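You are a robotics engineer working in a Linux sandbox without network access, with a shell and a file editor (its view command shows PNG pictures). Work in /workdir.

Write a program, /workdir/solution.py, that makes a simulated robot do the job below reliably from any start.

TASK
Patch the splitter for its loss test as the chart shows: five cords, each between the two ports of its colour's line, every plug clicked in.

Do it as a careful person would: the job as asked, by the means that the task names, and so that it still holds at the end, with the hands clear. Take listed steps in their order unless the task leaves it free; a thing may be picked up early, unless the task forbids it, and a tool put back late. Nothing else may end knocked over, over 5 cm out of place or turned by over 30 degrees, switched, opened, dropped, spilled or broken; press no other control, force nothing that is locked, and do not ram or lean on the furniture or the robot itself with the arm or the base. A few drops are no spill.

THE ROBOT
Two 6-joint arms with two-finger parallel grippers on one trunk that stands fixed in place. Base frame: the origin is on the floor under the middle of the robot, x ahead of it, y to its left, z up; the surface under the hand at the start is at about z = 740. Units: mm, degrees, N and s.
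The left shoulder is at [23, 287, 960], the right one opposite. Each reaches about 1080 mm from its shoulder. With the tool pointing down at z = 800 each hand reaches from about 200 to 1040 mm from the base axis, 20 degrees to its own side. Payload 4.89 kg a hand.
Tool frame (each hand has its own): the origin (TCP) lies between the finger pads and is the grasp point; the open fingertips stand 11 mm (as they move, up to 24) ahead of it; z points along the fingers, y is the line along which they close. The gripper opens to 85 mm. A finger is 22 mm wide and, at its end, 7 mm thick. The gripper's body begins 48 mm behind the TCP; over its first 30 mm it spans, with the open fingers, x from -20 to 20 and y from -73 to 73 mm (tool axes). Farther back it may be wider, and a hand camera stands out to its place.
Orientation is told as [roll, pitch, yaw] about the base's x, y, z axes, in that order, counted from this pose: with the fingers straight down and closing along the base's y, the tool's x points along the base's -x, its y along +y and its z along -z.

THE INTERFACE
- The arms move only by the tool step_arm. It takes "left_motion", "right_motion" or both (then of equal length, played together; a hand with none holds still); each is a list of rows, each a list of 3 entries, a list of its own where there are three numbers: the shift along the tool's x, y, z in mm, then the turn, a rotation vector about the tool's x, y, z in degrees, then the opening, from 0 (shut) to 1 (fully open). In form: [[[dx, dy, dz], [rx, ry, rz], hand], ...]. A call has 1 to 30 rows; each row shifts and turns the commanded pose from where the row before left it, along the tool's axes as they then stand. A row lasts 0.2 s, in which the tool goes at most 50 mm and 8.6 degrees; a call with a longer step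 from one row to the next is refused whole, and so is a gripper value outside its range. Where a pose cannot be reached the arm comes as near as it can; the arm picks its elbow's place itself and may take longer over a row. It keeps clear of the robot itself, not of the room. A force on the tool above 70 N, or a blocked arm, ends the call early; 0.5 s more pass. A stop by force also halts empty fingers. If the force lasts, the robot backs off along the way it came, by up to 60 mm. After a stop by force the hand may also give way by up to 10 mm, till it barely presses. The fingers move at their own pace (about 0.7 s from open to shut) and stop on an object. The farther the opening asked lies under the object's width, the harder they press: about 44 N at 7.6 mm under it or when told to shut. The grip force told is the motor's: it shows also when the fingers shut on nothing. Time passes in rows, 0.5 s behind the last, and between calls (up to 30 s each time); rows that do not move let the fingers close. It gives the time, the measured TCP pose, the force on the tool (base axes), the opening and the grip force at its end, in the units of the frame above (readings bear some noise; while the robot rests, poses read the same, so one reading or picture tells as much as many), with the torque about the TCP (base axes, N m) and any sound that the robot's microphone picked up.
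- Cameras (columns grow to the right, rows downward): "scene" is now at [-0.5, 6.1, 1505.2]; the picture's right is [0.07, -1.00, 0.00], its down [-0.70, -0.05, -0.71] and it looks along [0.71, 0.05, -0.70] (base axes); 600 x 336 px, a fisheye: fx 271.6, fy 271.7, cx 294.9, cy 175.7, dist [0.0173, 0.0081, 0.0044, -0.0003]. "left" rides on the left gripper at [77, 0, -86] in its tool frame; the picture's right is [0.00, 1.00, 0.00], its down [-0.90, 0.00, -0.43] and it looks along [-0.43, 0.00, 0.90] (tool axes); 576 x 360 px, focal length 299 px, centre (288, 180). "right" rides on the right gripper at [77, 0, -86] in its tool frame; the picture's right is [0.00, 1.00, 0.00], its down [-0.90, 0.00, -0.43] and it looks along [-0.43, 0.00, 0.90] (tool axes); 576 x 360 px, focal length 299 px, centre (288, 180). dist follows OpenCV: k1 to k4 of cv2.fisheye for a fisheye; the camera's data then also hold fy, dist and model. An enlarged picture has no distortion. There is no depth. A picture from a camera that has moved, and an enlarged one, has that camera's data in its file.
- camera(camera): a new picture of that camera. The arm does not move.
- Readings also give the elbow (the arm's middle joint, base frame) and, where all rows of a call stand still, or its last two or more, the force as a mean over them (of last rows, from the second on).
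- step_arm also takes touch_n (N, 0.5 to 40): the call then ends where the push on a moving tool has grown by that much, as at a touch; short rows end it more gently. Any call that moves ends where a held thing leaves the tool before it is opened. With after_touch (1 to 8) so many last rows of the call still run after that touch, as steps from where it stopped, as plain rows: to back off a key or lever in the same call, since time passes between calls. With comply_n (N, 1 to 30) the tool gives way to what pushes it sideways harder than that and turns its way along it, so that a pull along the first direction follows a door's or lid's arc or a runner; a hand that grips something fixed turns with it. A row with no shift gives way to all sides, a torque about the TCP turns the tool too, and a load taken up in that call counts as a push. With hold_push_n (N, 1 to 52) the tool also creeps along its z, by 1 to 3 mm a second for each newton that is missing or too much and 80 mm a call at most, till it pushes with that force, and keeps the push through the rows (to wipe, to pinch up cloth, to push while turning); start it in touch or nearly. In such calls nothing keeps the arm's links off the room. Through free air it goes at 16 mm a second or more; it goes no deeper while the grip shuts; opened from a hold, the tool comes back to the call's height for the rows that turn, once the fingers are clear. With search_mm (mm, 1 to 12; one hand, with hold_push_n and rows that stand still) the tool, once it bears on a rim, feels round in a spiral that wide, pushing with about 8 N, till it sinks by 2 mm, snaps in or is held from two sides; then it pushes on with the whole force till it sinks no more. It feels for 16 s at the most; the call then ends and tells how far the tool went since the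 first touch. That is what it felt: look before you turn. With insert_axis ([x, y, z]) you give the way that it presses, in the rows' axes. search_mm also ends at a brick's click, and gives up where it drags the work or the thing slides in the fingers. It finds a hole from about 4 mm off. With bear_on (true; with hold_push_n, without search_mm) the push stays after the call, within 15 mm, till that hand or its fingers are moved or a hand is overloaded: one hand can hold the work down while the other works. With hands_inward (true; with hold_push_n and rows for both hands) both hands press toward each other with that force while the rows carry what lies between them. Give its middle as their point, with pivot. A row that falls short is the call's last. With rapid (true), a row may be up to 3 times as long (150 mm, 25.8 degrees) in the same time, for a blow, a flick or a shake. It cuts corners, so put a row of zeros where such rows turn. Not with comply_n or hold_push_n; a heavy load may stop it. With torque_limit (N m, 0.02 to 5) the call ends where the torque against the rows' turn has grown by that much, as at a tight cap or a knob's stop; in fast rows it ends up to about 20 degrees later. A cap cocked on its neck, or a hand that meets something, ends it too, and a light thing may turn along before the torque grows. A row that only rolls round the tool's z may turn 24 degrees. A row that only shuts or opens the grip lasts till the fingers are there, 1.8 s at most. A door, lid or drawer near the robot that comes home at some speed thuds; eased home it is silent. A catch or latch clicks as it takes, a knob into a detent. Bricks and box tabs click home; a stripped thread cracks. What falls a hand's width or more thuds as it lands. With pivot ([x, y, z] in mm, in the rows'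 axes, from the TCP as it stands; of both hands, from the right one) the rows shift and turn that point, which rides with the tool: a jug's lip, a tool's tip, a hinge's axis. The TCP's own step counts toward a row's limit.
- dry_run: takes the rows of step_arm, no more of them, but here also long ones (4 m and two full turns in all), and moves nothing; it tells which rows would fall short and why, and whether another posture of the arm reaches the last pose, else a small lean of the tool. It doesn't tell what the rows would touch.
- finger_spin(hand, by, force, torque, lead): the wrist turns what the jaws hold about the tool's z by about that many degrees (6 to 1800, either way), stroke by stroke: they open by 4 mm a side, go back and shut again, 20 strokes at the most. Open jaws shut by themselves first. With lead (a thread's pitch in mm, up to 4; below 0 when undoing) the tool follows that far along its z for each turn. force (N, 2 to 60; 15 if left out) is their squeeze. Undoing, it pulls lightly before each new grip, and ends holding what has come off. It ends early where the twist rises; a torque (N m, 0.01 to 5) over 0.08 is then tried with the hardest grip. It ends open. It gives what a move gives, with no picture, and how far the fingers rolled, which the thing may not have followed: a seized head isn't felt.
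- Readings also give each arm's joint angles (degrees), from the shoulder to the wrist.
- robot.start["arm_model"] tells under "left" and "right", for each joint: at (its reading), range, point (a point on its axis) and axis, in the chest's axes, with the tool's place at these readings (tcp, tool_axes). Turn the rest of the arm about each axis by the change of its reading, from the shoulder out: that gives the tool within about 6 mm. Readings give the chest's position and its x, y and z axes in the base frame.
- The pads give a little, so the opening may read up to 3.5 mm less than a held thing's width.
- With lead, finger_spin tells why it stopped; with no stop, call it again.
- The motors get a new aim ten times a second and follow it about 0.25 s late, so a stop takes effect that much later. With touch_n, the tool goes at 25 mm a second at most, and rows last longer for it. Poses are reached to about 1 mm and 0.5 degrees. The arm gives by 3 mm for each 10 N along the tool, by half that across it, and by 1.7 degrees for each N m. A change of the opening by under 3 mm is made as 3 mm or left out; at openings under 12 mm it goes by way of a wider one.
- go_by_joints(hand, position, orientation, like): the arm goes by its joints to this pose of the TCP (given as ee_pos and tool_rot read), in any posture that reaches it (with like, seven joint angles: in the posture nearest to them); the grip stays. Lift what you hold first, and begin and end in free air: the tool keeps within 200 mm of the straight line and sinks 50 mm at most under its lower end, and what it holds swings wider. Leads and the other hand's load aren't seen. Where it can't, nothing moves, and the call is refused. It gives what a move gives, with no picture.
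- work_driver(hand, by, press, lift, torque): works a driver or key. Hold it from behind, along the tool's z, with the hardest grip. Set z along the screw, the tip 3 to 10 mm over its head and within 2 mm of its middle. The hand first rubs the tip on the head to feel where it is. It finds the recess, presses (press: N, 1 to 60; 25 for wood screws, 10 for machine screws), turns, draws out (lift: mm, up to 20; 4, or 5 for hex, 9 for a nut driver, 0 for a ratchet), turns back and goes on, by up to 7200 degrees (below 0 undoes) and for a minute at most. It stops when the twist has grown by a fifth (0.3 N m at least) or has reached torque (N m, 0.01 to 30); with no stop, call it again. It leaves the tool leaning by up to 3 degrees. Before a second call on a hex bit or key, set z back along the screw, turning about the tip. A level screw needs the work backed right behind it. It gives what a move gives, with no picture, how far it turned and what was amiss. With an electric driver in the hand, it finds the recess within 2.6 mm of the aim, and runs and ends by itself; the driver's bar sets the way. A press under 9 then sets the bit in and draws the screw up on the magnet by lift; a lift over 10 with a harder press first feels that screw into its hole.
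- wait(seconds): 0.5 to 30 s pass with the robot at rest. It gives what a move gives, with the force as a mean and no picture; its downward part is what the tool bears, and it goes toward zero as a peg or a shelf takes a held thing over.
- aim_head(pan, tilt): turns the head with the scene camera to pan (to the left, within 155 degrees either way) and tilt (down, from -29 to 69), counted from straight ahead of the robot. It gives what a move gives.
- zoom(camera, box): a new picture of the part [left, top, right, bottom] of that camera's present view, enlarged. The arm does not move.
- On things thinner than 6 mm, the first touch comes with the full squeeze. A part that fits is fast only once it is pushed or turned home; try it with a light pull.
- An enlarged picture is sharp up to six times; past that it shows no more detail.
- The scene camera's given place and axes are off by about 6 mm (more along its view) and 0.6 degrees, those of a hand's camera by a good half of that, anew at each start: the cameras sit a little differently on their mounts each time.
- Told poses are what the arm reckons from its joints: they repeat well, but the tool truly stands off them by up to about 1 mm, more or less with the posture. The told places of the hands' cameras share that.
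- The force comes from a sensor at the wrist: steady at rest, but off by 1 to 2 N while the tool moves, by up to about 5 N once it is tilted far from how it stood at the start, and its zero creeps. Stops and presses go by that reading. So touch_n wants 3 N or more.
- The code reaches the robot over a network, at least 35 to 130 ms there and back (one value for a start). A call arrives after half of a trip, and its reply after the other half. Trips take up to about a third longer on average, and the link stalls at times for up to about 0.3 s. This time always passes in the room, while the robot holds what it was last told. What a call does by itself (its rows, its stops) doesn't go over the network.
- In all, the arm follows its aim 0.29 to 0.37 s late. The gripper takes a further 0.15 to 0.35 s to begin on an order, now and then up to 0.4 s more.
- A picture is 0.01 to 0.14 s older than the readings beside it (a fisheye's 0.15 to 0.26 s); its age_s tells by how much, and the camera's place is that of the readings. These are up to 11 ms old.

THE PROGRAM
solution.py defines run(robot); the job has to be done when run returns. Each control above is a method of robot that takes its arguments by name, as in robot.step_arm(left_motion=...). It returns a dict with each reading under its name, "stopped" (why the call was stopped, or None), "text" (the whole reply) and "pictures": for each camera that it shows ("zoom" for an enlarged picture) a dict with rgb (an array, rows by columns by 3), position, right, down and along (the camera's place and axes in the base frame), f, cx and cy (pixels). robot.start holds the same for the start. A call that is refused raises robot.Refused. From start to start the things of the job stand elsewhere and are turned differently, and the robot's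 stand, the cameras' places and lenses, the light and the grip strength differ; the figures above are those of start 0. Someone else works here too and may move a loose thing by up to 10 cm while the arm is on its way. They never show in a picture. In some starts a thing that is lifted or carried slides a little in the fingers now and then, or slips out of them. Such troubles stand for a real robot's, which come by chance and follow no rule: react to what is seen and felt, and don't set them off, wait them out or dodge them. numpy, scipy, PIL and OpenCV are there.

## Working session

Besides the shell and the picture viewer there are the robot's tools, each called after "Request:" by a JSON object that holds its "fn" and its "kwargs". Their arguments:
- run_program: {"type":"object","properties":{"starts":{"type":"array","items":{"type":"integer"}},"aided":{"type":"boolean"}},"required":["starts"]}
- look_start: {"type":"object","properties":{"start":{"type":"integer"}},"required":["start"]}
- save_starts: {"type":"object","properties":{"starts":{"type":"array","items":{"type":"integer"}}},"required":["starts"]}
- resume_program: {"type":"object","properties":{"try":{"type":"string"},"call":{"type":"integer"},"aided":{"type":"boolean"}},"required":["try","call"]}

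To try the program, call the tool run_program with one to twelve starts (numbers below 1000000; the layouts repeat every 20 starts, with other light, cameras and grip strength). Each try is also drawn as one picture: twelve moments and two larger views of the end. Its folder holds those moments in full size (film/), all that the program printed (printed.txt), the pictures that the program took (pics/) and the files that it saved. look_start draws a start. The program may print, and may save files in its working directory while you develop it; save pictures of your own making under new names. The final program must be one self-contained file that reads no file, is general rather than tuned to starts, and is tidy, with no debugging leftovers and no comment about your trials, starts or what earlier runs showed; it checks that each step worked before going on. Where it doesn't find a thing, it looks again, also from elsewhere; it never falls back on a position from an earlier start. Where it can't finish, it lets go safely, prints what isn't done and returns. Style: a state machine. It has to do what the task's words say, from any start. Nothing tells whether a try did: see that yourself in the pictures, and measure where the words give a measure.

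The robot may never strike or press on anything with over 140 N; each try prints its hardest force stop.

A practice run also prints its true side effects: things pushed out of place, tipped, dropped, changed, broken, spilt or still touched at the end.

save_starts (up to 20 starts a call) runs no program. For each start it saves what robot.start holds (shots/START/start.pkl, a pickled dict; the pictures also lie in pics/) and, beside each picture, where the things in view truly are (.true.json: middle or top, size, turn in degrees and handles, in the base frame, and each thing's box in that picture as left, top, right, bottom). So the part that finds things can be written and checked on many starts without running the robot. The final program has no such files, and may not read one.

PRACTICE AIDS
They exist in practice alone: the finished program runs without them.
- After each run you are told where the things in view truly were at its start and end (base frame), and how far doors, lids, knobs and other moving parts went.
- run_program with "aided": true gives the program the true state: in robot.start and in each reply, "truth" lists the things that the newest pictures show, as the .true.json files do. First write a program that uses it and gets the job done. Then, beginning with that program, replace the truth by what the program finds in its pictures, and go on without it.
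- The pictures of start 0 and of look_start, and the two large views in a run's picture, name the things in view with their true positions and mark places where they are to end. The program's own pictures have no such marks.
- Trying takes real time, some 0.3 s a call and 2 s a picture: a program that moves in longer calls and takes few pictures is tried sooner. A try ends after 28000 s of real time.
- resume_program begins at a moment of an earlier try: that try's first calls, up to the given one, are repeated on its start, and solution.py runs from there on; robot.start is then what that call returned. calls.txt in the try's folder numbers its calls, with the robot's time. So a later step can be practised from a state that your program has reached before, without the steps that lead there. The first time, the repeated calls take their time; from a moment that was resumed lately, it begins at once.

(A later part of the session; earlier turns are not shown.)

Request:
{"fn": "run_program", "kwargs": {"starts": [72,74,75,76,77,78,79,83,85,88,90,107], "aided": true}}

```text
start 72: the program ran to its end; ended at 1222 s after 517 calls; force stops 0; side effects: none; picture: runs/028_start72/film.png
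truly, at the start (base frame, mm): yellow test cord middle [614.0, 175.0, 742.0]; yellow cord plug middle [732.0, 191.0, 744.0], turned -95.0 degrees; yellow cord plug middle [726.0, 139.0, 744.0], turned -95.0 degrees; blue test cord middle [531.0, 42.0, 742.0]; blue cord plug middle [650.0, 43.0, 744.0], turned -102.0 degrees; blue cord plug middle [639.0, -8.0, 744.0], turned -102.0 degrees; orange test cord middle [620.0, 252.0, 742.0]; orange cord plug middle [714.0, 319.0, 744.0], turned -67.0 degrees; orange cord plug middle [735.0, 271.0, 744.0], turned -67.0 degrees; green test cord middle [627.0, -98.0, 742.0]; green cord plug middle [742.0, -80.0, 744.0], turned -94.0 degrees; green cord plug middle [738.0, -132.0, 744.0], turned -94.0 degrees; brown test cord middle [645.0, 99.0, 742.0]; brown cord plug middle [762.0, 86.0, 744.0], turned -111.0 degrees; brown cord plug middle [742.0, 37.0, 744.0], turned -111.0 degrees
truly, at the end (base frame, mm): yellow test cord middle [675.0, 182.0, 760.0]; yellow cord plug middle [782.0, 250.0, 788.0], turned -90.0 degrees; yellow cord plug middle [782.0, 122.0, 788.0], turned -90.0 degrees; blue test cord middle [682.0, -31.0, 761.0]; blue cord plug middle [782.0, 74.0, 788.0], turned -90.0 degrees; blue cord plug middle [782.0, -132.0, 788.0], turned -90.0 degrees; orange test cord middle [686.0, -64.0, 763.0]; orange cord plug middle [782.0, 42.0, 788.0], turned -90.0 degrees; orange cord plug middle [782.0, -164.0, 788.0], turned -90.0 degrees; green test cord middle [687.0, -93.0, 760.0]; green cord plug middle [782.0, 10.0, 788.0], turned -90.0 degrees; green cord plug middle [782.0, -196.0, 788.0], turned -90.0 degrees; brown test cord middle [686.0, -124.0, 760.0]; brown cord plug middle [782.0, -22.0,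 788.0], turned -90.0 degrees; brown cord plug middle [782.0, -228.0, 788.0], turned -90.0 degrees; teal sample bobbin middle [630.0, -525.0, 758.0], turned 180.0 degrees
Done: all five cords are patched.

start 74: the program ran to its end; ended at 1265 s after 587 calls; force stops 0; side effects: none; picture: runs/028_start74/film.png
truly, at the start (base frame, mm): yellow test cord middle [657.0, 78.0, 742.0]; yellow cord plug middle [730.0, 173.0, 744.0], turned -53.0 degrees; yellow cord plug middle [763.0, 131.0, 744.0], turned -52.0 degrees; blue test cord middle [614.0, -30.0, 742.0]; blue cord plug middle [733.0, -24.0, 744.0], turned -100.0 degrees; blue cord plug middle [724.0, -75.0, 744.0], turned -100.0 degrees; orange test cord middle [635.0, 266.0, 742.0]; orange cord plug middle [743.0, 307.0, 744.0], turned -82.0 degrees; orange cord plug middle [751.0, 256.0, 744.0], turned -82.0 degrees; green test cord middle [581.0, -143.0, 742.0]; green cord plug middle [692.0, -110.0, 744.0], turned -86.0 degrees; green cord plug middle [696.0, -161.0, 744.0], turned -86.0 degrees; brown test cord middle [652.0, 64.0, 744.0]; brown cord plug middle [767.0, 92.0, 744.0], turned -90.0 degrees; brown cord plug middle [764.0, 39.0, 744.0], turned -89.0 degrees
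truly, at the end (base frame, mm): yellow test cord middle [724.0, 179.0, 761.0]; yellow cord plug middle [832.0, 122.0, 787.0], turned 90.0 degrees; yellow cord plug middle [832.0, 250.0, 787.0], turned 90.0 degrees; blue test cord middle [732.0, -33.0, 763.0]; blue cord plug middle [832.0, 74.0, 788.0], turned -90.0 degrees; blue cord plug middle [832.0, -132.0, 788.0], turned -90.0 degrees; orange test cord middle [736.0, -70.0, 763.0]; orange cord plug middle [832.0, 42.0, 788.0], turned -90.0 degrees; orange cord plug middle [832.0, -164.0, 788.0], turned -90.0 degrees; green test cord middle [738.0, -86.0, 761.0]; green cord plug middle [832.0, -196.0, 788.0], turned -90.0 degrees; brown test cord middle [736.0, -127.0, 760.0]; brown cord plug middle [832.0, -22.0, 787.0], turned -90.0 degrees; brown cord plug middle [832.0, -228.0, 788.0], turned -90.0 degrees; teal sample bobbin middle [680.0, -525.0, 758.0], turned 180.0 degrees; white sample bobbin middle [680.0, -605.0, 758.0], turned 180.0 degrees
Done: all five cords are patched.

start 75: the program ran to its end; ended at 1185 s after 516 calls; force stops 0; side effects: none; picture: runs/028_start75/film.png
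truly, at the start (base frame, mm): yellow test cord middle [640.0, 94.0, 742.0]; yellow cord plug middle [752.0, 137.0, 744.0], turned -82.0 degrees; yellow cord plug middle [759.0, 85.0, 744.0], turned -82.0 degrees; blue test cord middle [690.0, -105.0, 742.0]; blue cord plug middle [808.0, -94.0, 744.0], turned -97.0 degrees; blue cord plug middle [801.0, -146.0, 744.0], turned -97.0 degrees; orange test cord middle [673.0, 244.0, 742.0]; orange cord plug middle [786.0, 270.0, 744.0], turned -90.0 degrees; orange cord plug middle [786.0, 218.0, 744.0], turned -90.0 degrees; green test cord middle [590.0, -167.0, 742.0]; green cord plug middle [698.0, -124.0, 744.0], turned -81.0 degrees; green cord plug middle [706.0, -176.0, 744.0], turned -81.0 degrees; brown test cord middle [635.0, 2.0, 742.0]; brown cord plug middle [750.0, 19.0, 744.0], turned -94.0 degrees; brown cord plug middle [746.0, -33.0, 744.0], turned -94.0 degrees; teal sample bobbin middle [680.0, -575.0, 758.0], turned 180.0 degrees
truly, at the end (base frame, mm): yellow test cord middle [724.0, 132.0, 760.0]; yellow cord plug middle [832.0, 200.0, 788.0], turned -90.0 degrees; yellow cord plug middle [832.0, 72.0, 788.0], turned -90.0 degrees; blue test cord middle [733.0, -81.0, 761.0]; blue cord plug middle [832.0, 24.0, 788.0], turned -90.0 degrees; blue cord plug middle [832.0, -182.0, 788.0], turned -90.0 degrees; orange test cord middle [736.0, -115.0, 763.0]; orange cord plug middle [832.0, -8.0, 788.0], turned -90.0 degrees; orange cord plug middle [832.0, -214.0, 788.0], turned -90.0 degrees; green test cord middle [736.0, -141.0, 760.0]; green cord plug middle [832.0, -246.0, 788.0], turned -90.0 degrees; brown test cord middle [736.0, -174.0, 760.0]; brown cord plug middle [832.0,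 -72.0, 788.0], turned -90.0 degrees; brown cord plug middle [832.0, -278.0, 788.0], turned -90.0 degrees; teal sample bobbin middle [680.0, -575.0, 758.0], turned 180.0 degrees; folded blue t-shirt middle [606.0, 709.0, 788.0], turned -90.0 degrees
Done: all five cords are patched.

start 76: the program ran to its end; ended at 1110 s after 486 calls; force stops 0; side effects: none; picture: runs/028_start76/film.png
truly, at the start (base frame, mm): yellow test cord middle [668.0, 38.0, 742.0]; yellow cord plug middle [786.0, 47.0, 744.0], turned -98.0 degrees; yellow cord plug middle [779.0, -4.0, 744.0], turned -98.0 degrees; blue test cord middle [673.0, -135.0, 742.0]; blue cord plug middle [786.0, -130.0, 744.0], turned -103.0 degrees; blue cord plug middle [787.0, -183.0, 744.0], turned -102.0 degrees; orange test cord middle [605.0, 184.0, 742.0]; orange cord plug middle [721.0, 180.0, 744.0], turned -105.0 degrees; orange cord plug middle [708.0, 130.0, 744.0], turned -105.0 degrees; green test cord middle [551.0, -162.0, 741.0]; green cord plug middle [667.0, -170.0, 744.0], turned -103.0 degrees; green cord plug middle [654.0, -215.0, 744.0], turned -105.0 degrees; brown test cord middle [607.0, -79.0, 743.0]; brown cord plug middle [722.0, -52.0, 744.0], turned -90.0 degrees; brown cord plug middle [720.0, -103.0, 744.0], turned -90.0 degrees
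truly, at the end (base frame, mm): yellow test cord middle [724.0, 82.0, 761.0]; yellow cord plug middle [832.0, 150.0, 788.0], turned -90.0 degrees; yellow cord plug middle [832.0, 22.0, 788.0], turned -90.0 degrees; blue test cord middle [732.0, -133.0, 762.0]; blue cord plug middle [832.0, -26.0, 788.0], turned -90.0 degrees; blue cord plug middle [831.0, -232.0, 787.0], turned -90.0 degrees; orange test cord middle [736.0, -162.0, 762.0]; orange cord plug middle [832.0, -58.0, 788.0], turned -90.0 degrees; orange cord plug middle [832.0, -264.0, 788.0], turned -90.0 degrees; green test cord middle [736.0, -193.0, 761.0]; green cord plug middle [832.0, -90.0, 788.0], turned -90.0 degrees; green cord plug middle [832.0, -296.0, 788.0], turned -90.0 degrees; brown test cord middle [736.0, -225.0, 760.0]; brown cord plug middle [832.0, -122.0, 788.0], turned -90.0 degrees; brown cord plug middle [832.0, -328.0, 788.0], turned -90.0 degrees; folded blue t-shirt middle [606.0, 659.0, 788.0], turned -90.0 degrees
Done: all five cords are patched.

start 77: the program ran to its end; ended at 1084 s after 497 calls; force stops 0; side effects: none; picture: runs/028_start77/film.png
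truly, at the start (base frame, mm): yellow test cord middle [469.0, 84.0, 742.0]; yellow cord plug middle [575.0, 138.0, 744.0], turned -75.0 degrees; yellow cord plug middle [588.0, 88.0, 744.0], turned -75.0 degrees; blue test cord middle [497.0, -126.0, 742.0]; blue cord plug middle [612.0, -97.0, 744.0], turned -88.0 degrees; blue cord plug middle [613.0, -149.0, 744.0], turned -88.0 degrees; orange test cord middle [478.0, 207.0, 742.0]; orange cord plug middle [591.0, 235.0, 744.0], turned -89.0 degrees; orange cord plug middle [592.0, 183.0, 744.0], turned -89.0 degrees; green test cord middle [481.0, -305.0, 742.0]; green cord plug middle [561.0, -220.0, 744.0], turned -56.0 degrees; green cord plug middle [590.0, -264.0, 744.0], turned -56.0 degrees; brown test cord middle [500.0, -35.0, 742.0]; brown cord plug middle [607.0, 8.0, 744.0], turned -81.0 degrees; brown cord plug middle [616.0, -43.0, 744.0], turned -81.0 degrees
truly, at the end (base frame, mm): yellow test cord middle [575.0, 132.0, 760.0]; yellow cord plug middle [682.0, 200.0, 788.0], turned -90.0 degrees; yellow cord plug middle [682.0, 72.0, 788.0], turned -90.0 degrees; blue test cord middle [583.0, -85.0, 762.0]; blue cord plug middle [682.0, 24.0, 788.0], turned -90.0 degrees; blue cord plug middle [682.0, -182.0, 788.0], turned -90.0 degrees; orange test cord middle [586.0, -111.0, 762.0]; orange cord plug middle [682.0, -8.0, 788.0], turned -90.0 degrees; orange cord plug middle [682.0, -214.0, 788.0], turned -90.0 degrees; green test cord middle [586.0, -143.0, 761.0]; green cord plug middle [682.0, -246.0, 788.0], turned -90.0 degrees; brown test cord middle [586.0, -174.0, 760.0]; brown cord plug middle [682.0, -72.0, 788.0], turned -90.0 degrees; brown cord plug middle [682.0, -278.0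, 788.0], turned -90.0 degrees; teal sample bobbin middle [530.0, -575.0, 758.0], turned 180.0 degrees; brown sample bobbin middle [615.0, -575.0, 758.0], turned 180.0 degrees
Done: all five cords are patched.

start 78: the program ran to its end; ended at 1190 s after 528 calls; force stops 0; side effects: none; picture: runs/028_start78/film.png
truly, at the start (base frame, mm): yellow test cord middle [589.0, 78.0, 742.0]; yellow cord plug middle [708.0, 69.0, 744.0], turned -107.0 degrees; yellow cord plug middle [692.0, 19.0, 744.0], turned -107.0 degrees; blue test cord middle [535.0, -54.0, 742.0]; blue cord plug middle [654.0, -66.0, 744.0], turned -108.0 degrees; blue cord plug middle [637.0, -116.0, 744.0], turned -108.0 degrees; orange test cord middle [643.0, 189.0, 742.0]; orange cord plug middle [746.0, 243.0, 744.0], turned -75.0 degrees; orange cord plug middle [759.0, 193.0, 744.0], turned -75.0 degrees; green test cord middle [599.0, -318.0, 742.0]; green cord plug middle [682.0, -237.0, 744.0], turned -58.0 degrees; green cord plug middle [709.0, -281.0, 744.0], turned -58.0 degrees; brown test cord middle [627.0, -47.0, 742.0]; brown cord plug middle [740.0, -26.0, 744.0], turned -92.0 degrees; brown cord plug middle [738.0, -78.0, 744.0], turned -92.0 degrees; teal sample bobbin middle [630.0, -625.0, 758.0], turned 180.0 degrees
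truly, at the end (base frame, mm): yellow test cord middle [675.0, 82.0, 760.0]; yellow cord plug middle [782.0, 150.0, 788.0], turned -90.0 degrees; yellow cord plug middle [782.0, 22.0, 788.0], turned -90.0 degrees; blue test cord middle [683.0, -125.0, 762.0]; blue cord plug middle [782.0, -26.0, 788.0], turned -90.0 degrees; blue cord plug middle [782.0, -232.0, 788.0], turned -90.0 degrees; orange test cord middle [686.0, -171.0, 763.0]; orange cord plug middle [782.0, -58.0, 788.0], turned -90.0 degrees; orange cord plug middle [782.0, -264.0, 788.0], turned -90.0 degrees; green test cord middle [688.0, -187.0, 759.0]; green cord plug middle [782.0, -90.0, 788.0], turned -90.0 degrees; green cord plug middle [782.0, -296.0, 788.0], turned -90.0 degrees; brown test cord middle [686.0, -224.0, 759.0]; brown cord plug middle [782.0, -122.0, 788.0], turned -90.0 degrees; brown cord plug middle [782.0, -328.0, 788.0], turned -90.0 degrees; folded blue t-shirt middle [556.0, 659.0, 788.0], turned -90.0 degrees
Done: all five cords are patched.

start 79: the program ran to its end; ended at 1202 s after 535 calls; force stops 0; side effects: none; picture: runs/028_start79/film.png
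truly, at the start (base frame, mm): yellow test cord middle [486.0, 22.0, 743.0]; yellow cord plug middle [611.0, 45.0, 744.0], turned -88.0 degrees; yellow cord plug middle [591.0, -4.0, 744.0], turned -92.0 degrees; blue test cord middle [523.0, -139.0, 742.0]; blue cord plug middle [642.0, -135.0, 744.0], turned -101.0 degrees; blue cord plug middle [632.0, -186.0, 744.0], turned -101.0 degrees; orange test cord middle [470.0, 196.0, 742.0]; orange cord plug middle [586.0, 187.0, 744.0], turned -107.0 degrees; orange cord plug middle [570.0, 138.0, 744.0], turned -107.0 degrees; green test cord middle [541.0, -373.0, 742.0]; green cord plug middle [634.0, -303.0, 744.0], turned -66.0 degrees; green cord plug middle [655.0, -351.0, 744.0], turned -66.0 degrees; brown test cord middle [511.0, -45.0, 743.0]; brown cord plug middle [625.0, -42.0, 744.0], turned -99.0 degrees; brown cord plug middle [619.0, -93.0, 744.0], turned -99.0 degrees; brown sample bobbin middle [615.0, -625.0, 758.0], turned 180.0 degrees
truly, at the end (base frame, mm): yellow test cord middle [575.0, 81.0, 760.0]; yellow cord plug middle [682.0, 150.0, 788.0], turned -90.0 degrees; yellow cord plug middle [682.0, 22.0, 788.0], turned -90.0 degrees; blue test cord middle [582.0, -133.0, 762.0]; blue cord plug middle [682.0, -26.0, 788.0], turned -90.0 degrees; blue cord plug middle [681.0, -232.0, 787.0], turned -90.0 degrees; orange test cord middle [586.0, -163.0, 762.0]; orange cord plug middle [682.0, -58.0, 788.0], turned -90.0 degrees; orange cord plug middle [682.0, -264.0, 788.0], turned -90.0 degrees; green test cord middle [586.0, -194.0, 760.0]; green cord plug middle [681.0, -296.0, 787.0], turned -90.0 degrees; brown test cord middle [586.0, -224.0, 760.0]; brown cord plug middle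 [682.0, -122.0, 788.0], turned -90.0 degrees; brown cord plug middle [682.0, -328.0, 788.0], turned -90.0 degrees; teal sample bobbin middle [530.0, -625.0, 758.0], turned 180.0 degrees; folded blue t-shirt middle [456.0, 659.0, 788.0], turned -90.0 degrees
Done: all five cords are patched.

start 83: the program ran to its end; ended at 1099 s after 491 calls; force stops 0; side effects: none; picture: runs/028_start83/film.png
truly, at the start (base frame, mm): yellow test cord middle [678.0, 105.0, 742.0]; yellow cord plug middle [790.0, 145.0, 744.0], turned -83.0 degrees; yellow cord plug middle [796.0, 94.0, 744.0], turned -83.0 degrees; blue test cord middle [624.0, -90.0, 742.0]; blue cord plug middle [742.0, -106.0, 744.0], turned -110.0 degrees; blue cord plug middle [724.0, -155.0, 744.0], turned -110.0 degrees; orange test cord middle [572.0, 56.0, 743.0]; orange cord plug middle [681.0, 99.0, 744.0], turned -78.0 degrees; orange cord plug middle [687.0, 48.0, 744.0], turned -79.0 degrees; green test cord middle [633.0, -180.0, 742.0]; green cord plug middle [742.0, -221.0, 744.0], turned -123.0 degrees; green cord plug middle [713.0, -264.0, 744.0], turned -123.0 degrees; brown test cord middle [639.0, 6.0, 742.0]; brown cord plug middle [755.0, 3.0, 744.0], turned -104.0 degrees; brown cord plug middle [742.0, -47.0, 744.0], turned -104.0 degrees
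truly, at the end (base frame, mm): yellow test cord middle [725.0, 132.0, 760.0]; yellow cord plug middle [832.0, 200.0, 788.0], turned -90.0 degrees; yellow cord plug middle [832.0, 72.0, 788.0], turned -90.0 degrees; blue test cord middle [732.0, -83.0, 762.0]; blue cord plug middle [832.0, 24.0, 788.0], turned -90.0 degrees; blue cord plug middle [832.0, -182.0, 788.0], turned -90.0 degrees; orange test cord middle [736.0, -119.0, 763.0]; orange cord plug middle [832.0, -8.0, 788.0], turned -90.0 degrees; orange cord plug middle [832.0, -214.0, 788.0], turned -90.0 degrees; green test cord middle [737.0, -139.0, 761.0]; green cord plug middle [832.0, -246.0, 788.0], turned -90.0 degrees; brown test cord middle [736.0, -174.0, 760.0]; brown cord plug middle [832.0, -72.0, 788.0], turned -90.0 degrees; brown cord plug middle [832.0, -278.0, 788.0], turned -90.0 degrees; teal sample bobbin middle [680.0, -575.0, 758.0], turned 180.0 degrees; folded blue t-shirt middle [606.0, 709.0, 788.0], turned -90.0 degrees
Done: all five cords are patched.

start 85: the program ran to its end; ended at 1117 s after 498 calls; force stops 0; side effects: none; picture: runs/028_start85/film.png
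truly, at the start (base frame, mm): yellow test cord middle [461.0, 124.0, 742.0]; yellow cord plug middle [577.0, 95.0, 744.0], turned -117.0 degrees; yellow cord plug middle [554.0, 48.0, 744.0], turned -117.0 degrees; blue test cord middle [478.0, -78.0, 742.0]; blue cord plug middle [596.0, -91.0, 744.0], turned -109.0 degrees; blue cord plug middle [579.0, -141.0, 744.0], turned -109.0 degrees; orange test cord middle [529.0, 286.0, 742.0]; orange cord plug middle [642.0, 259.0, 744.0], turned -116.0 degrees; orange cord plug middle [619.0, 212.0, 744.0], turned -116.0 degrees; green test cord middle [525.0, -237.0, 742.0]; green cord plug middle [633.0, -194.0, 744.0], turned -81.0 degrees; green cord plug middle [641.0, -245.0, 744.0], turned -81.0 degrees; brown test cord middle [545.0, 0.0, 742.0]; brown cord plug middle [653.0, 49.0, 744.0], turned -82.0 degrees; brown cord plug middle [660.0, -2.0, 744.0], turned -82.0 degrees
truly, at the end (base frame, mm): yellow test cord middle [575.0, 132.0, 760.0]; yellow cord plug middle [682.0, 200.0, 788.0], turned -90.0 degrees; yellow cord plug middle [682.0, 72.0, 788.0], turned -90.0 degrees; blue test cord middle [582.0, -83.0, 763.0]; blue cord plug middle [682.0, -182.0, 788.0], turned -90.0 degrees; orange test cord middle [586.0, -111.0, 762.0]; orange cord plug middle [682.0, -8.0, 788.0], turned -90.0 degrees; orange cord plug middle [682.0, -214.0, 788.0], turned -90.0 degrees; green test cord middle [586.0, -143.0, 761.0]; green cord plug middle [682.0, -246.0, 788.0], turned -90.0 degrees; brown test cord middle [586.0, -177.0, 760.0]; brown cord plug middle [682.0, -72.0, 788.0], turned -90.0 degrees; brown cord plug middle [682.0, -278.0, 788.0], turned -90.0 degrees; teal sample bobbin middle [530.0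, -575.0, 758.0], turned 180.0 degrees; brown sample bobbin middle [615.0, -575.0, 758.0], turned 180.0 degrees; white sample bobbin middle [530.0, -655.0, 758.0], turned 180.0 degrees
Done: all five cords are patched.

start 88: the program ran to its end; ended at 1296 s after 564 calls; force stops 0; side effects: none; picture: runs/028_start88/film.png
truly, at the start (base frame, mm): yellow test cord middle [483.0, 101.0, 743.0]; yellow cord plug middle [595.0, 156.0, 744.0], turned -74.0 degrees; yellow cord plug middle [594.0, 105.0, 744.0], turned -75.0 degrees; blue test cord middle [492.0, -58.0, 743.0]; blue cord plug middle [604.0, -18.0, 744.0], turned -84.0 degrees; blue cord plug middle [610.0, -69.0, 744.0], turned -85.0 degrees; orange test cord middle [544.0, 328.0, 742.0]; orange cord plug middle [660.0, 336.0, 744.0], turned -99.0 degrees; orange cord plug middle [652.0, 285.0, 744.0], turned -99.0 degrees; green test cord middle [517.0, -117.0, 743.0]; green cord plug middle [626.0, -153.0, 744.0], turned -120.0 degrees; green cord plug middle [602.0, -198.0, 744.0], turned -123.0 degrees; brown test cord middle [536.0, 44.0, 743.0]; brown cord plug middle [649.0, 68.0, 744.0], turned -90.0 degrees; brown cord plug middle [650.0, 16.0, 744.0], turned -90.0 degrees; brown sample bobbin middle [615.0, -525.0, 758.0], turned 180.0 degrees
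truly, at the end (base frame, mm): yellow test cord middle [575.0, 178.0, 761.0]; yellow cord plug middle [682.0, 250.0, 788.0], turned -90.0 degrees; yellow cord plug middle [682.0, 122.0, 788.0], turned -90.0 degrees; blue test cord middle [582.0, -32.0, 761.0]; blue cord plug middle [682.0, 74.0, 788.0], turned -90.0 degrees; blue cord plug middle [681.0, -132.0, 787.0], turned -90.0 degrees; orange test cord middle [601.0, -60.0, 772.0]; orange cord plug middle [682.0, -164.0, 788.0], turned -90.0 degrees; orange cord plug middle [682.0, 42.0, 788.0], turned 90.0 degrees; green test cord middle [586.0, -95.0, 761.0]; green cord plug middle [682.0, 10.0, 788.0], turned -90.0 degrees; green cord plug middle [682.0, -196.0, 788.0], turned -90.0 degrees; brown test cord middle [587.0, -123.0, 759.0]; brown cord plug middle [682.0, -22.0, 788.0], turned -90.0 degrees; brown cord plug middle [682.0, -228.0, 788.0], turned -90.0 degrees; teal sample bobbin middle [530.0, -525.0, 758.0], turned 180.0 degrees
Done: all five cords are patched.

start 90: the program ran to its end; ended at 1097 s after 491 calls; force stops 0; side effects: none; picture: runs/028_start90/film.png
truly, at the start (base frame, mm): yellow test cord middle [509.0, 88.0, 742.0]; yellow cord plug middle [627.0, 108.0, 744.0], turned -89.0 degrees; yellow cord plug middle [623.0, 62.0, 744.0], turned -97.0 degrees; blue test cord middle [524.0, -56.0, 742.0]; blue cord plug middle [642.0, -73.0, 744.0], turned -111.0 degrees; blue cord plug middle [623.0, -122.0, 744.0], turned -111.0 degrees; orange test cord middle [562.0, 166.0, 742.0]; orange cord plug middle [657.0, 238.0, 744.0], turned -64.0 degrees; orange cord plug middle [673.0, 188.0, 744.0], turned -65.0 degrees; green test cord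 middle [588.0, -211.0, 742.0]; green cord plug middle [704.0, -205.0, 744.0], turned -100.0 degrees; green cord plug middle [695.0, -257.0, 744.0], turned -100.0 degrees; brown test cord middle [583.0, 25.0, 742.0]; brown cord plug middle [699.0, 22.0, 744.0], turned -105.0 degrees; brown cord plug middle [686.0, -28.0, 744.0], turned -105.0 degrees
truly, at the end (base frame, mm): yellow test cord middle [625.0, 132.0, 761.0]; yellow cord plug middle [732.0, 200.0, 788.0], turned -90.0 degrees; yellow cord plug middle [732.0, 72.0, 788.0], turned -90.0 degrees; blue test cord middle [632.0, -83.0, 763.0]; blue cord plug middle [732.0, 24.0, 788.0], turned -90.0 degrees; blue cord plug middle [732.0, -182.0, 788.0], turned -90.0 degrees; orange test cord middle [636.0, -111.0, 762.0]; orange cord plug middle [732.0, -8.0, 788.0], turned -90.0 degrees; orange cord plug middle [732.0, -214.0, 788.0], turned -90.0 degrees; green test cord middle [637.0, -142.0, 760.0]; green cord plug middle [732.0, -246.0, 788.0], turned -90.0 degrees; brown test cord middle [636.0, -175.0, 760.0]; brown cord plug middle [732.0, -72.0, 788.0], turned -90.0 degrees; brown cord plug middle [732.0, -278.0, 788.0], turned -90.0 degrees; teal sample bobbin middle [580.0, -575.0, 758.0], turned 180.0 degrees; brown sample bobbin middle [665.0, -575.0, 758.0], turned 180.0 degrees
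Done: all five cords are patched.

start 107: the program ran to its end; ended at 1146 s after 507 calls; force stops 0; side effects: none; picture: runs/028_start107/film.png
truly, at the start (base frame, mm): yellow test cord middle [506.0, 40.0, 743.0]; yellow cord plug middle [609.0, 90.0, 744.0], turned -79.0 degrees; yellow cord plug middle [629.0, 40.0, 744.0], turned -80.0 degrees; blue test cord middle [504.0, -214.0, 743.0]; blue cord plug middle [602.0, -145.0, 744.0], turned -67.0 degrees; blue cord plug middle [620.0, -191.0, 745.0], turned -69.0 degrees; orange test cord middle [500.0, 145.0, 742.0]; orange cord plug middle [591.0, 217.0, 744.0], turned -64.0 degrees; orange cord plug middle [613.0, 170.0, 744.0], turned -64.0 degrees; green test cord middle [514.0, -227.0, 743.0]; green cord plug middle [632.0, -240.0, 744.0], turned -111.0 degrees; green cord plug middle [610.0, -291.0, 744.0], turned -105.0 degrees; brown test cord middle [483.0, -13.0, 743.0]; brown cord plug middle [598.0, -31.0, 744.0], turned -111.0 degrees; brown cord plug middle [579.0, -79.0, 744.0], turned -112.0 degrees; patching chart middle [956.0, -79.0, 873.0], turned -91.0 degrees
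truly, at the end (base frame, mm): yellow test cord middle [575.0, 82.0, 760.0]; yellow cord plug middle [682.0, 150.0, 788.0], turned -90.0 degrees; yellow cord plug middle [682.0, 22.0, 788.0], turned -90.0 degrees; blue test cord middle [582.0, -134.0, 762.0]; blue cord plug middle [682.0, -26.0, 788.0], turned -90.0 degrees; blue cord plug middle [682.0, -232.0, 788.0], turned -90.0 degrees; orange test cord middle [586.0, -169.0, 762.0]; orange cord plug middle [682.0, -58.0, 788.0], turned -90.0 degrees; orange cord plug middle [682.0, -264.0, 788.0], turned -90.0 degrees; green test cord middle [587.0, -188.0, 761.0]; green cord plug middle [682.0, -296.0, 788.0], turned -90.0 degrees; brown test cord middle [586.0, -226.0, 760.0]; brown cord plug middle [682.0, -122.0, 788.0], turned -90.0 degrees; brown cord plug middle [682.0, -328.0, 788.0], turned -90.0 degrees; teal sample bobbin middle [530.0, -625.0, 758.0], turned 180.0 degrees; folded blue t-shirt middle [456.0, 659.0, 788.0], turned -90.0 degrees
Done: all five cords are patched.
```

```bash
cd /workdir && ls runs | tail -15 && wc -l src/*.py && grep -h "press .* False\|PRESS\|DRAW\|Setback\|  ! \|SEARCH" runs/028_*/log.txt | cut -c1-170
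```

```text
026_start70
026_start87
027_start65
028_start107
028_start72
028_start74
028_start75
028_start76
028_start77
028_start78
028_start79
028_start83
028_start85
028_start88
028_start90
  163 src/a_geo.py
   90 src/b_survey.py
  117 src/c_ports.py
  310 src/d_plugs.py
  177 src/e_hand.py
  766 src/f_job.py
 1623 total
  press 177 False 1.0/0 0.9/7 1.0/13 1.1/19 1.1/2 off [0.2, -0.0] F [-2.0, 2.0, -2.0]
  press 184 False -0.2/1 -0.3/7 -0.2/14 -0.2/20 -0.2/4 off [0.5, 1.9] F [-4.0, -0.0, -2.0]
  press 194 False -0.4/1 -0.3/6 -0.4/13 -0.3/19 -0.4/3 off [0.4, -3.2] F [-3.0, 2.0, -1.0]
  press 432 False 1.8/1 1.8/7 1.8/13 1.8/20 1.9/3 off [0.3, 0.9] F [-3.0, -1.0, -0.0]
  press 442 False 1.8/0 1.8/6 1.8/12 1.8/19 1.9/3 off [-0.5, 3.0] F [-3.0, -1.0, 0.0]
Setback: the fingers came down on something beside the yellow plug
```

```bash
cd /workdir && cat src/a_geo.py src/b_survey.py
```

```text
"""Patches the splitter for its loss test: five cords, each between the two ports of its chart line.

The head reads the chart and finds ports and plugs; the hands' cameras measure them closely. One
plug after the other is taken by its body, carried to its port and pushed till it clicks. A cord that
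is caught up in others is lifted right out first, and one that patched cords would cover is laid aside.
"""
import math

import cv2
import numpy as np
from scipy import ndimage
from scipy.optimize import least_squares
from scipy.spatial.transform import Rotation

UP = np.array([0.0, 0.0, 1.0])
FLAT = np.array([1.0, 1.0, 0.0])
TOOL_DOWN = np.diag([-1.0, 1.0, -1.0])
COLOURS = ("yellow", "blue", "orange", "green", "brown")
PORT_NAMES = ("LASER", "IN", "1", "2", "3", "4", "A", "B", "C", "D")
BOX_OF_PORT = (0, 1, 1, 1, 1, 1, 2, 2, 2, 2)
PORT_GROUPS = ((0,), (1, 2), (3, 4, 5), (6, 7), (8, 9))     # each fits into one close picture

# The equipment, in mm.
BENCH_Z = 740.0                 # first guess; the fingertips feel for the real one
PORT_HEIGHT = 47.8              # a port's axis over the bench
PORT_PITCH = 32.0
BENCH_HALF = 465.0              # of the stretch before the ports on which the cords can lie
PORT_JUT = 8.0                  # from a box's face to its ports' mouths
PORT_ALONG = (0.0, 0.0, 48.0, 80.0, 112.0, 144.0, 0.0, 32.0, 64.0, 96.0)    # from its box's first port
FRAME_HALF = (5.18, 4.43)       # the grey frame round a port's mouth
BOX_HEIGHT = 108.0
CORD_RADIUS = 1.5
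CORD_LENGTH = 360.0             # between the boots
BELLY = 200.0                   # how far before the ports a patched cord lies, at most
# A plug's own axes: x along it, from the back of its blue body to the nose; z up as it lies.
BODY_LENGTH = 24.0
NOSE_LENGTH = 8.0
BODY_HALF = (4.7, 3.85)
NOSE_HALF = (4.2, 3.85)
TOP_FACE = (23.45, 4.22)        # the length of the body's flat top, and its half width at the nose
BOOT_LENGTH = 24.0
BOOT_RADII = ((0.0, 3.55), (-9.0, 3.55), (-BOOT_LENGTH, 2.1))
HOME_DEPTH = 8.7                # of a clicked plug's nose behind the frame

# The gripper and the way it takes a plug, in mm.
CAMERA_PLACE = np.array([76.9, 0.0, -86.0])     # in the tool's frame
FULL_OPENING = 85.0
STRADDLE = 15.0                 # the opening with which the fingers come down round a plug
ON_SIDE = 8.7                   # a narrower grip is on a plug that lies on its side, or on its boot or cord
TIP_AHEAD = 24.5                # nearly shut fingertips, ahead of the TCP
FINGER_HALF = 11.0
# Its outline at that opening: height over the fingertips, half length, half width.
GRIPPER_OUTLINE = np.array([[0.0, 11.0, 14.5], [7.0, 11.0, 14.5], [7.5, 11.0, 21.5], [35.0, 13.5, 21.5],
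                            [45.0, 15.0, 38.0], [60.0, 17.0, 48.0], [90.0, 19.5, 66.0]])
GRIP_ALONG = 0.5                # the TCP's place along a plug; it leaves the nose free
SHOULDER_GRIP = -FINGER_HALF     # fingers on the boot there bear on the back of the body
CARRY_HEIGHT = 86.0             # of the TCP over the bench: the fingertips clear plugged cords
HANG_HEIGHT = 510.0             # of the TCP, at which a cord held by one plug hangs free
PAY_OUT = 480.0                 # the TCP's height plus its way along a lane, as it lays a cord down
STAND_OFF = 70.0                # from a port, where the held plug is checked
AIM_OFFSETS = ((0.0, 0.0), (0.0, 2.3), (0.0, -2.3), (2.0, 0.0), (-2.0, 0.0), (0.0, 4.6), (0.0, -4.6))

# Lanes in which cords are laid aside: start, bend and end, each as (before, left of) the row's middle.
PARKING_LANES = (((252.0, -225.0), (150.0, -415.0), (-30.0, -425.0)),
                 ((252.0, -105.0), (140.0, -315.0), (-30.0, -335.0)),
                 ((245.0, 330.0), (245.0, 140.0), (245.0, -50.0)))

# Forces, in N.
TOUCH = 4.5
TUG = 6.0                       # the most that a carried cord may pull
PROBE_PUSH = 18.0               # enough to tell a port's rim from its mouth
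HARDEST_PUSH = 52.0
ARM_STIFFNESS = 3.5             # per mm
PATIENCE = 16                   # rounds in a row that may pass without a plug going in


def turn(vector):
    """The rotation matrix of a rotation vector in degrees."""
    return Rotation.from_rotvec(vector, degrees=True).as_matrix()


def euler(roll, pitch, yaw):
    return Rotation.from_euler("xyz", [roll, pitch, yaw], degrees=True).as_matrix()


def tool_axes(yaw, pitch=0.0, roll=0.0):
    return euler(roll, pitch, yaw) @ TOOL_DOWN


def heading(yaw):
    return np.array([math.cos(math.radians(yaw)), math.sin(math.radians(yaw)), 0.0])


def bearing(vector):
    return math.degrees(math.atan2(vector[1], vector[0]))


def wrap(angle):
    return (angle + 180.0) % 360.0 - 180.0


def norm(vector):
    return float(np.linalg.norm(vector))


def curve(start, bend, end):
    """Points along the smooth curve from `start` to `end` that is drawn toward `bend`."""
    share = np.linspace(0.0, 1.0, 13)[:, None]
    return (1.0 - share) ** 2 * start + 2.0 * share * (1.0 - share) * bend + share ** 2 * end


def ramp(values, middle, width):
    return np.clip(0.5 + (values - middle) / width, 0.0, 1.0)


class View:
    """A picture with its pinhole camera. `mount` corrects the told place and axes."""

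    def __init__(self, picture, mount=None):
        self.rgb = np.asarray(picture["rgb"]).astype(np.float32)
        self.f = float(picture["f"])
        self.centre = np.array([picture["cx"], picture["cy"]], float) - 0.5
        self.told_position = np.array(picture["position"], float)
        self.told_axes = np.array([picture["right"], picture["down"], picture["along"]], float).T
        self.correct(np.zeros(6) if mount is None else mount)

    def correct(self, mount):
        self.position = self.told_position + self.told_axes @ mount[:3]
        self.axes = self.told_axes @ turn(mount[3:])

    def local(self, points):
        return (np.asarray(points, float) - self.position) @ self.axes

    def project(self, points):
        local = self.local(points)
        return local[..., :2] / np.maximum(local[..., 2:], 1e-3) * self.f + self.centre

    def rays(self, pixels):
        flat = (np.asarray(pixels, float) - self.centre) / self.f
        return np.concatenate([flat, np.ones_like(flat[..., :1])], -1) @ self.axes.T

    def on_plane(self, pixels, point, normal=UP):
        rays = self.rays(pixels)
        return self.position + rays * (((point - self.position) @ normal) / (rays @ normal))[..., None]

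    def sample(self, image, points, outside=0.0):
        """The values of `image` where a 2-d array of points falls."""
        pixels = self.project(points).astype(np.float32)
        return cv2.remap(image, pixels[..., 0], pixels[..., 1], cv2.INTER_LINEAR,
                         borderValue=(outside,) * 4)


def blueness(rgb, white, blur=0.7):
    """Log of blue over red, counted from the colour `white`."""
    smooth = cv2.GaussianBlur(rgb, (0, 0), blur) / white * white.mean() + 6.0
    return np.log(smooth[..., 2] / smooth[..., 0])


def pale_colour(rgb):
    """The colour of the bright, plain surface that fills most of a picture."""
    pixels = rgb.reshape(-1, 3)[::5]
    light = pixels.sum(1)
    return np.median(pixels[light >= np.percentile(light, 60)], 0) + 1.0


def peaks_of(image, window, least):
    """Pixel places of the local maxima of `image` that exceed `least`."""
    peaks = (image == ndimage.maximum_filter(image, window)) & (image > least)
    labels, count = ndimage.label(peaks)
    return np.array(ndimage.center_of_mass(peaks, labels, range(1, count + 1))).reshape(-1, 2)[:, ::-1]


def find_port_row(view):
    """Rough places of the ten ports, left to right, from a head picture; None if not all show."""
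    per_mm = view.f / 1050.0
    tint = view.rgb / pale_colour(view.rgb)
    blue = cv2.GaussianBlur(np.maximum(tint[..., 2] - tint[..., 0], 0.0), (0, 0), 4.0 * per_mm,
                            sigmaY=2.5 * per_mm)
    pixels = peaks_of(blue, int(10.0 * per_mm) * 2 + 1, 0.07)
    spots = view.on_plane(pixels, UP * (BENCH_Z + PORT_HEIGHT + 10.0)) - 10.0 * UP
    light = cv2.GaussianBlur(tint[..., 1], (0, 0), 3.0 * per_mm)
    fours = []
    for first in spots:
        for last in spots:
            step = (last - first) / 3.0
            if abs(norm(step) - PORT_PITCH) > 2.0 or step[1] > -0.8 * PORT_PITCH:
                continue
            four = first + np.arange(4)[:, None] * step
            if max(np.linalg.norm(spots - port, axis=1).min() for port in four) < 4.0:
                fours.append(four)
    for outputs in fours:
        along = (outputs[3] - outputs[0]) / norm(outputs[3] - outputs[0])
        if view.sample(light, outputs[None] - 22.0 * UP, 1.0).max() > 0.4:
            continue                            # the splitter's face is black
        left = (outputs[0] - spots) @ along
        aside = np.abs((spots - outputs[0]) @ np.cross(along, UP))
        inlet = np.flatnonzero((left > 40.0) & (left < 56.0) & (aside < 7.0))
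        laser = np.flatnonzero((left > 110.0) & (left < 260.0) & (aside < 22.0))
        for meter in fours:
            offsets = meter - outputs[0]
            in_line = 150.0 < offsets[0] @ along < 320.0 and np.abs(offsets @ np.cross(along, UP)).max() < 25.0
            if in_line and len(inlet) and len(laser):
                return np.vstack([spots[laser[np.argmin(aside[laser])]],
                                  spots[inlet[np.argmin(aside[inlet])]], outputs, meter])
    return None


def name_colour(tint):
    """The name of an ink, given as RGB over the paper's RGB."""
    red, green, blue = np.log(np.asarray(tint) + 0.03)
    if blue - red > 0.4 and blue > green:
        return "blue"
    if green - red > 0.3:
        return "green"
    if red - blue < 0.15:
        return None
    if red < -0.65:
        return "brown"
    return "yellow" if red - green < 0.34 else "orange"


def read_chart(view):
    """The chart's lines as {colour: (port, port)}, ports counted from the left; or None."""
    white = pale_colour(view.rgb)
    mask = (blueness(view.rgb, white) > 0.55).astype(np.uint8)
    depth = cv2.GaussianBlur(cv2.distanceTransform(mask, cv2.DIST_L2, 5), (0, 0), 1.0)
    spots = peaks_of(depth, 9, 2.0)
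    sizes = depth[spots[:, 1].round().astype(int), spots[:, 0].round().astype(int)]
    smooth = cv2.GaussianBlur(view.rgb, (0, 0), 0.7)
    for first, size in zip(spots, sizes):
        for last in spots:
            span = last - first
            if span[0] < 30.0 * size or abs(span[1]) > 0.35 * span[0]:
                continue
            along = span / norm(span)
            below = np.array([-along[1], along[0]])
            inside = ((np.abs((spots - first) @ below) < 0.7 * size)
                      & (np.abs(sizes / size - 1.0) < 0.3))
            row = spots[inside]
            if len(row) != len(PORT_NAMES):
                continue
            names = []
            for square in row[np.argsort(row @ along)]:
                across = np.linspace(-1.0, 1.0, 11)[None, :, None] * size * along
                down = np.linspace(2.3, 3.8, 5)[:, None, None] * size * below
                pixels = (square + across + down).astype(np.float32)
                patch = cv2.remap(smooth, pixels[..., 0], pixels[..., 1], cv2.INTER_LINEAR) / white
                chroma = np.ptp(np.log(patch + 0.03), axis=2)
                names.append(name_colour(np.median(patch[range(5), chroma.argmax(1)], 0)))
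            if all(names.count(colour) == 2 for colour in COLOURS):
                return {colour: tuple(i for i, name in enumerate(names) if name == colour)
                        for colour in COLOURS}
    return None
```

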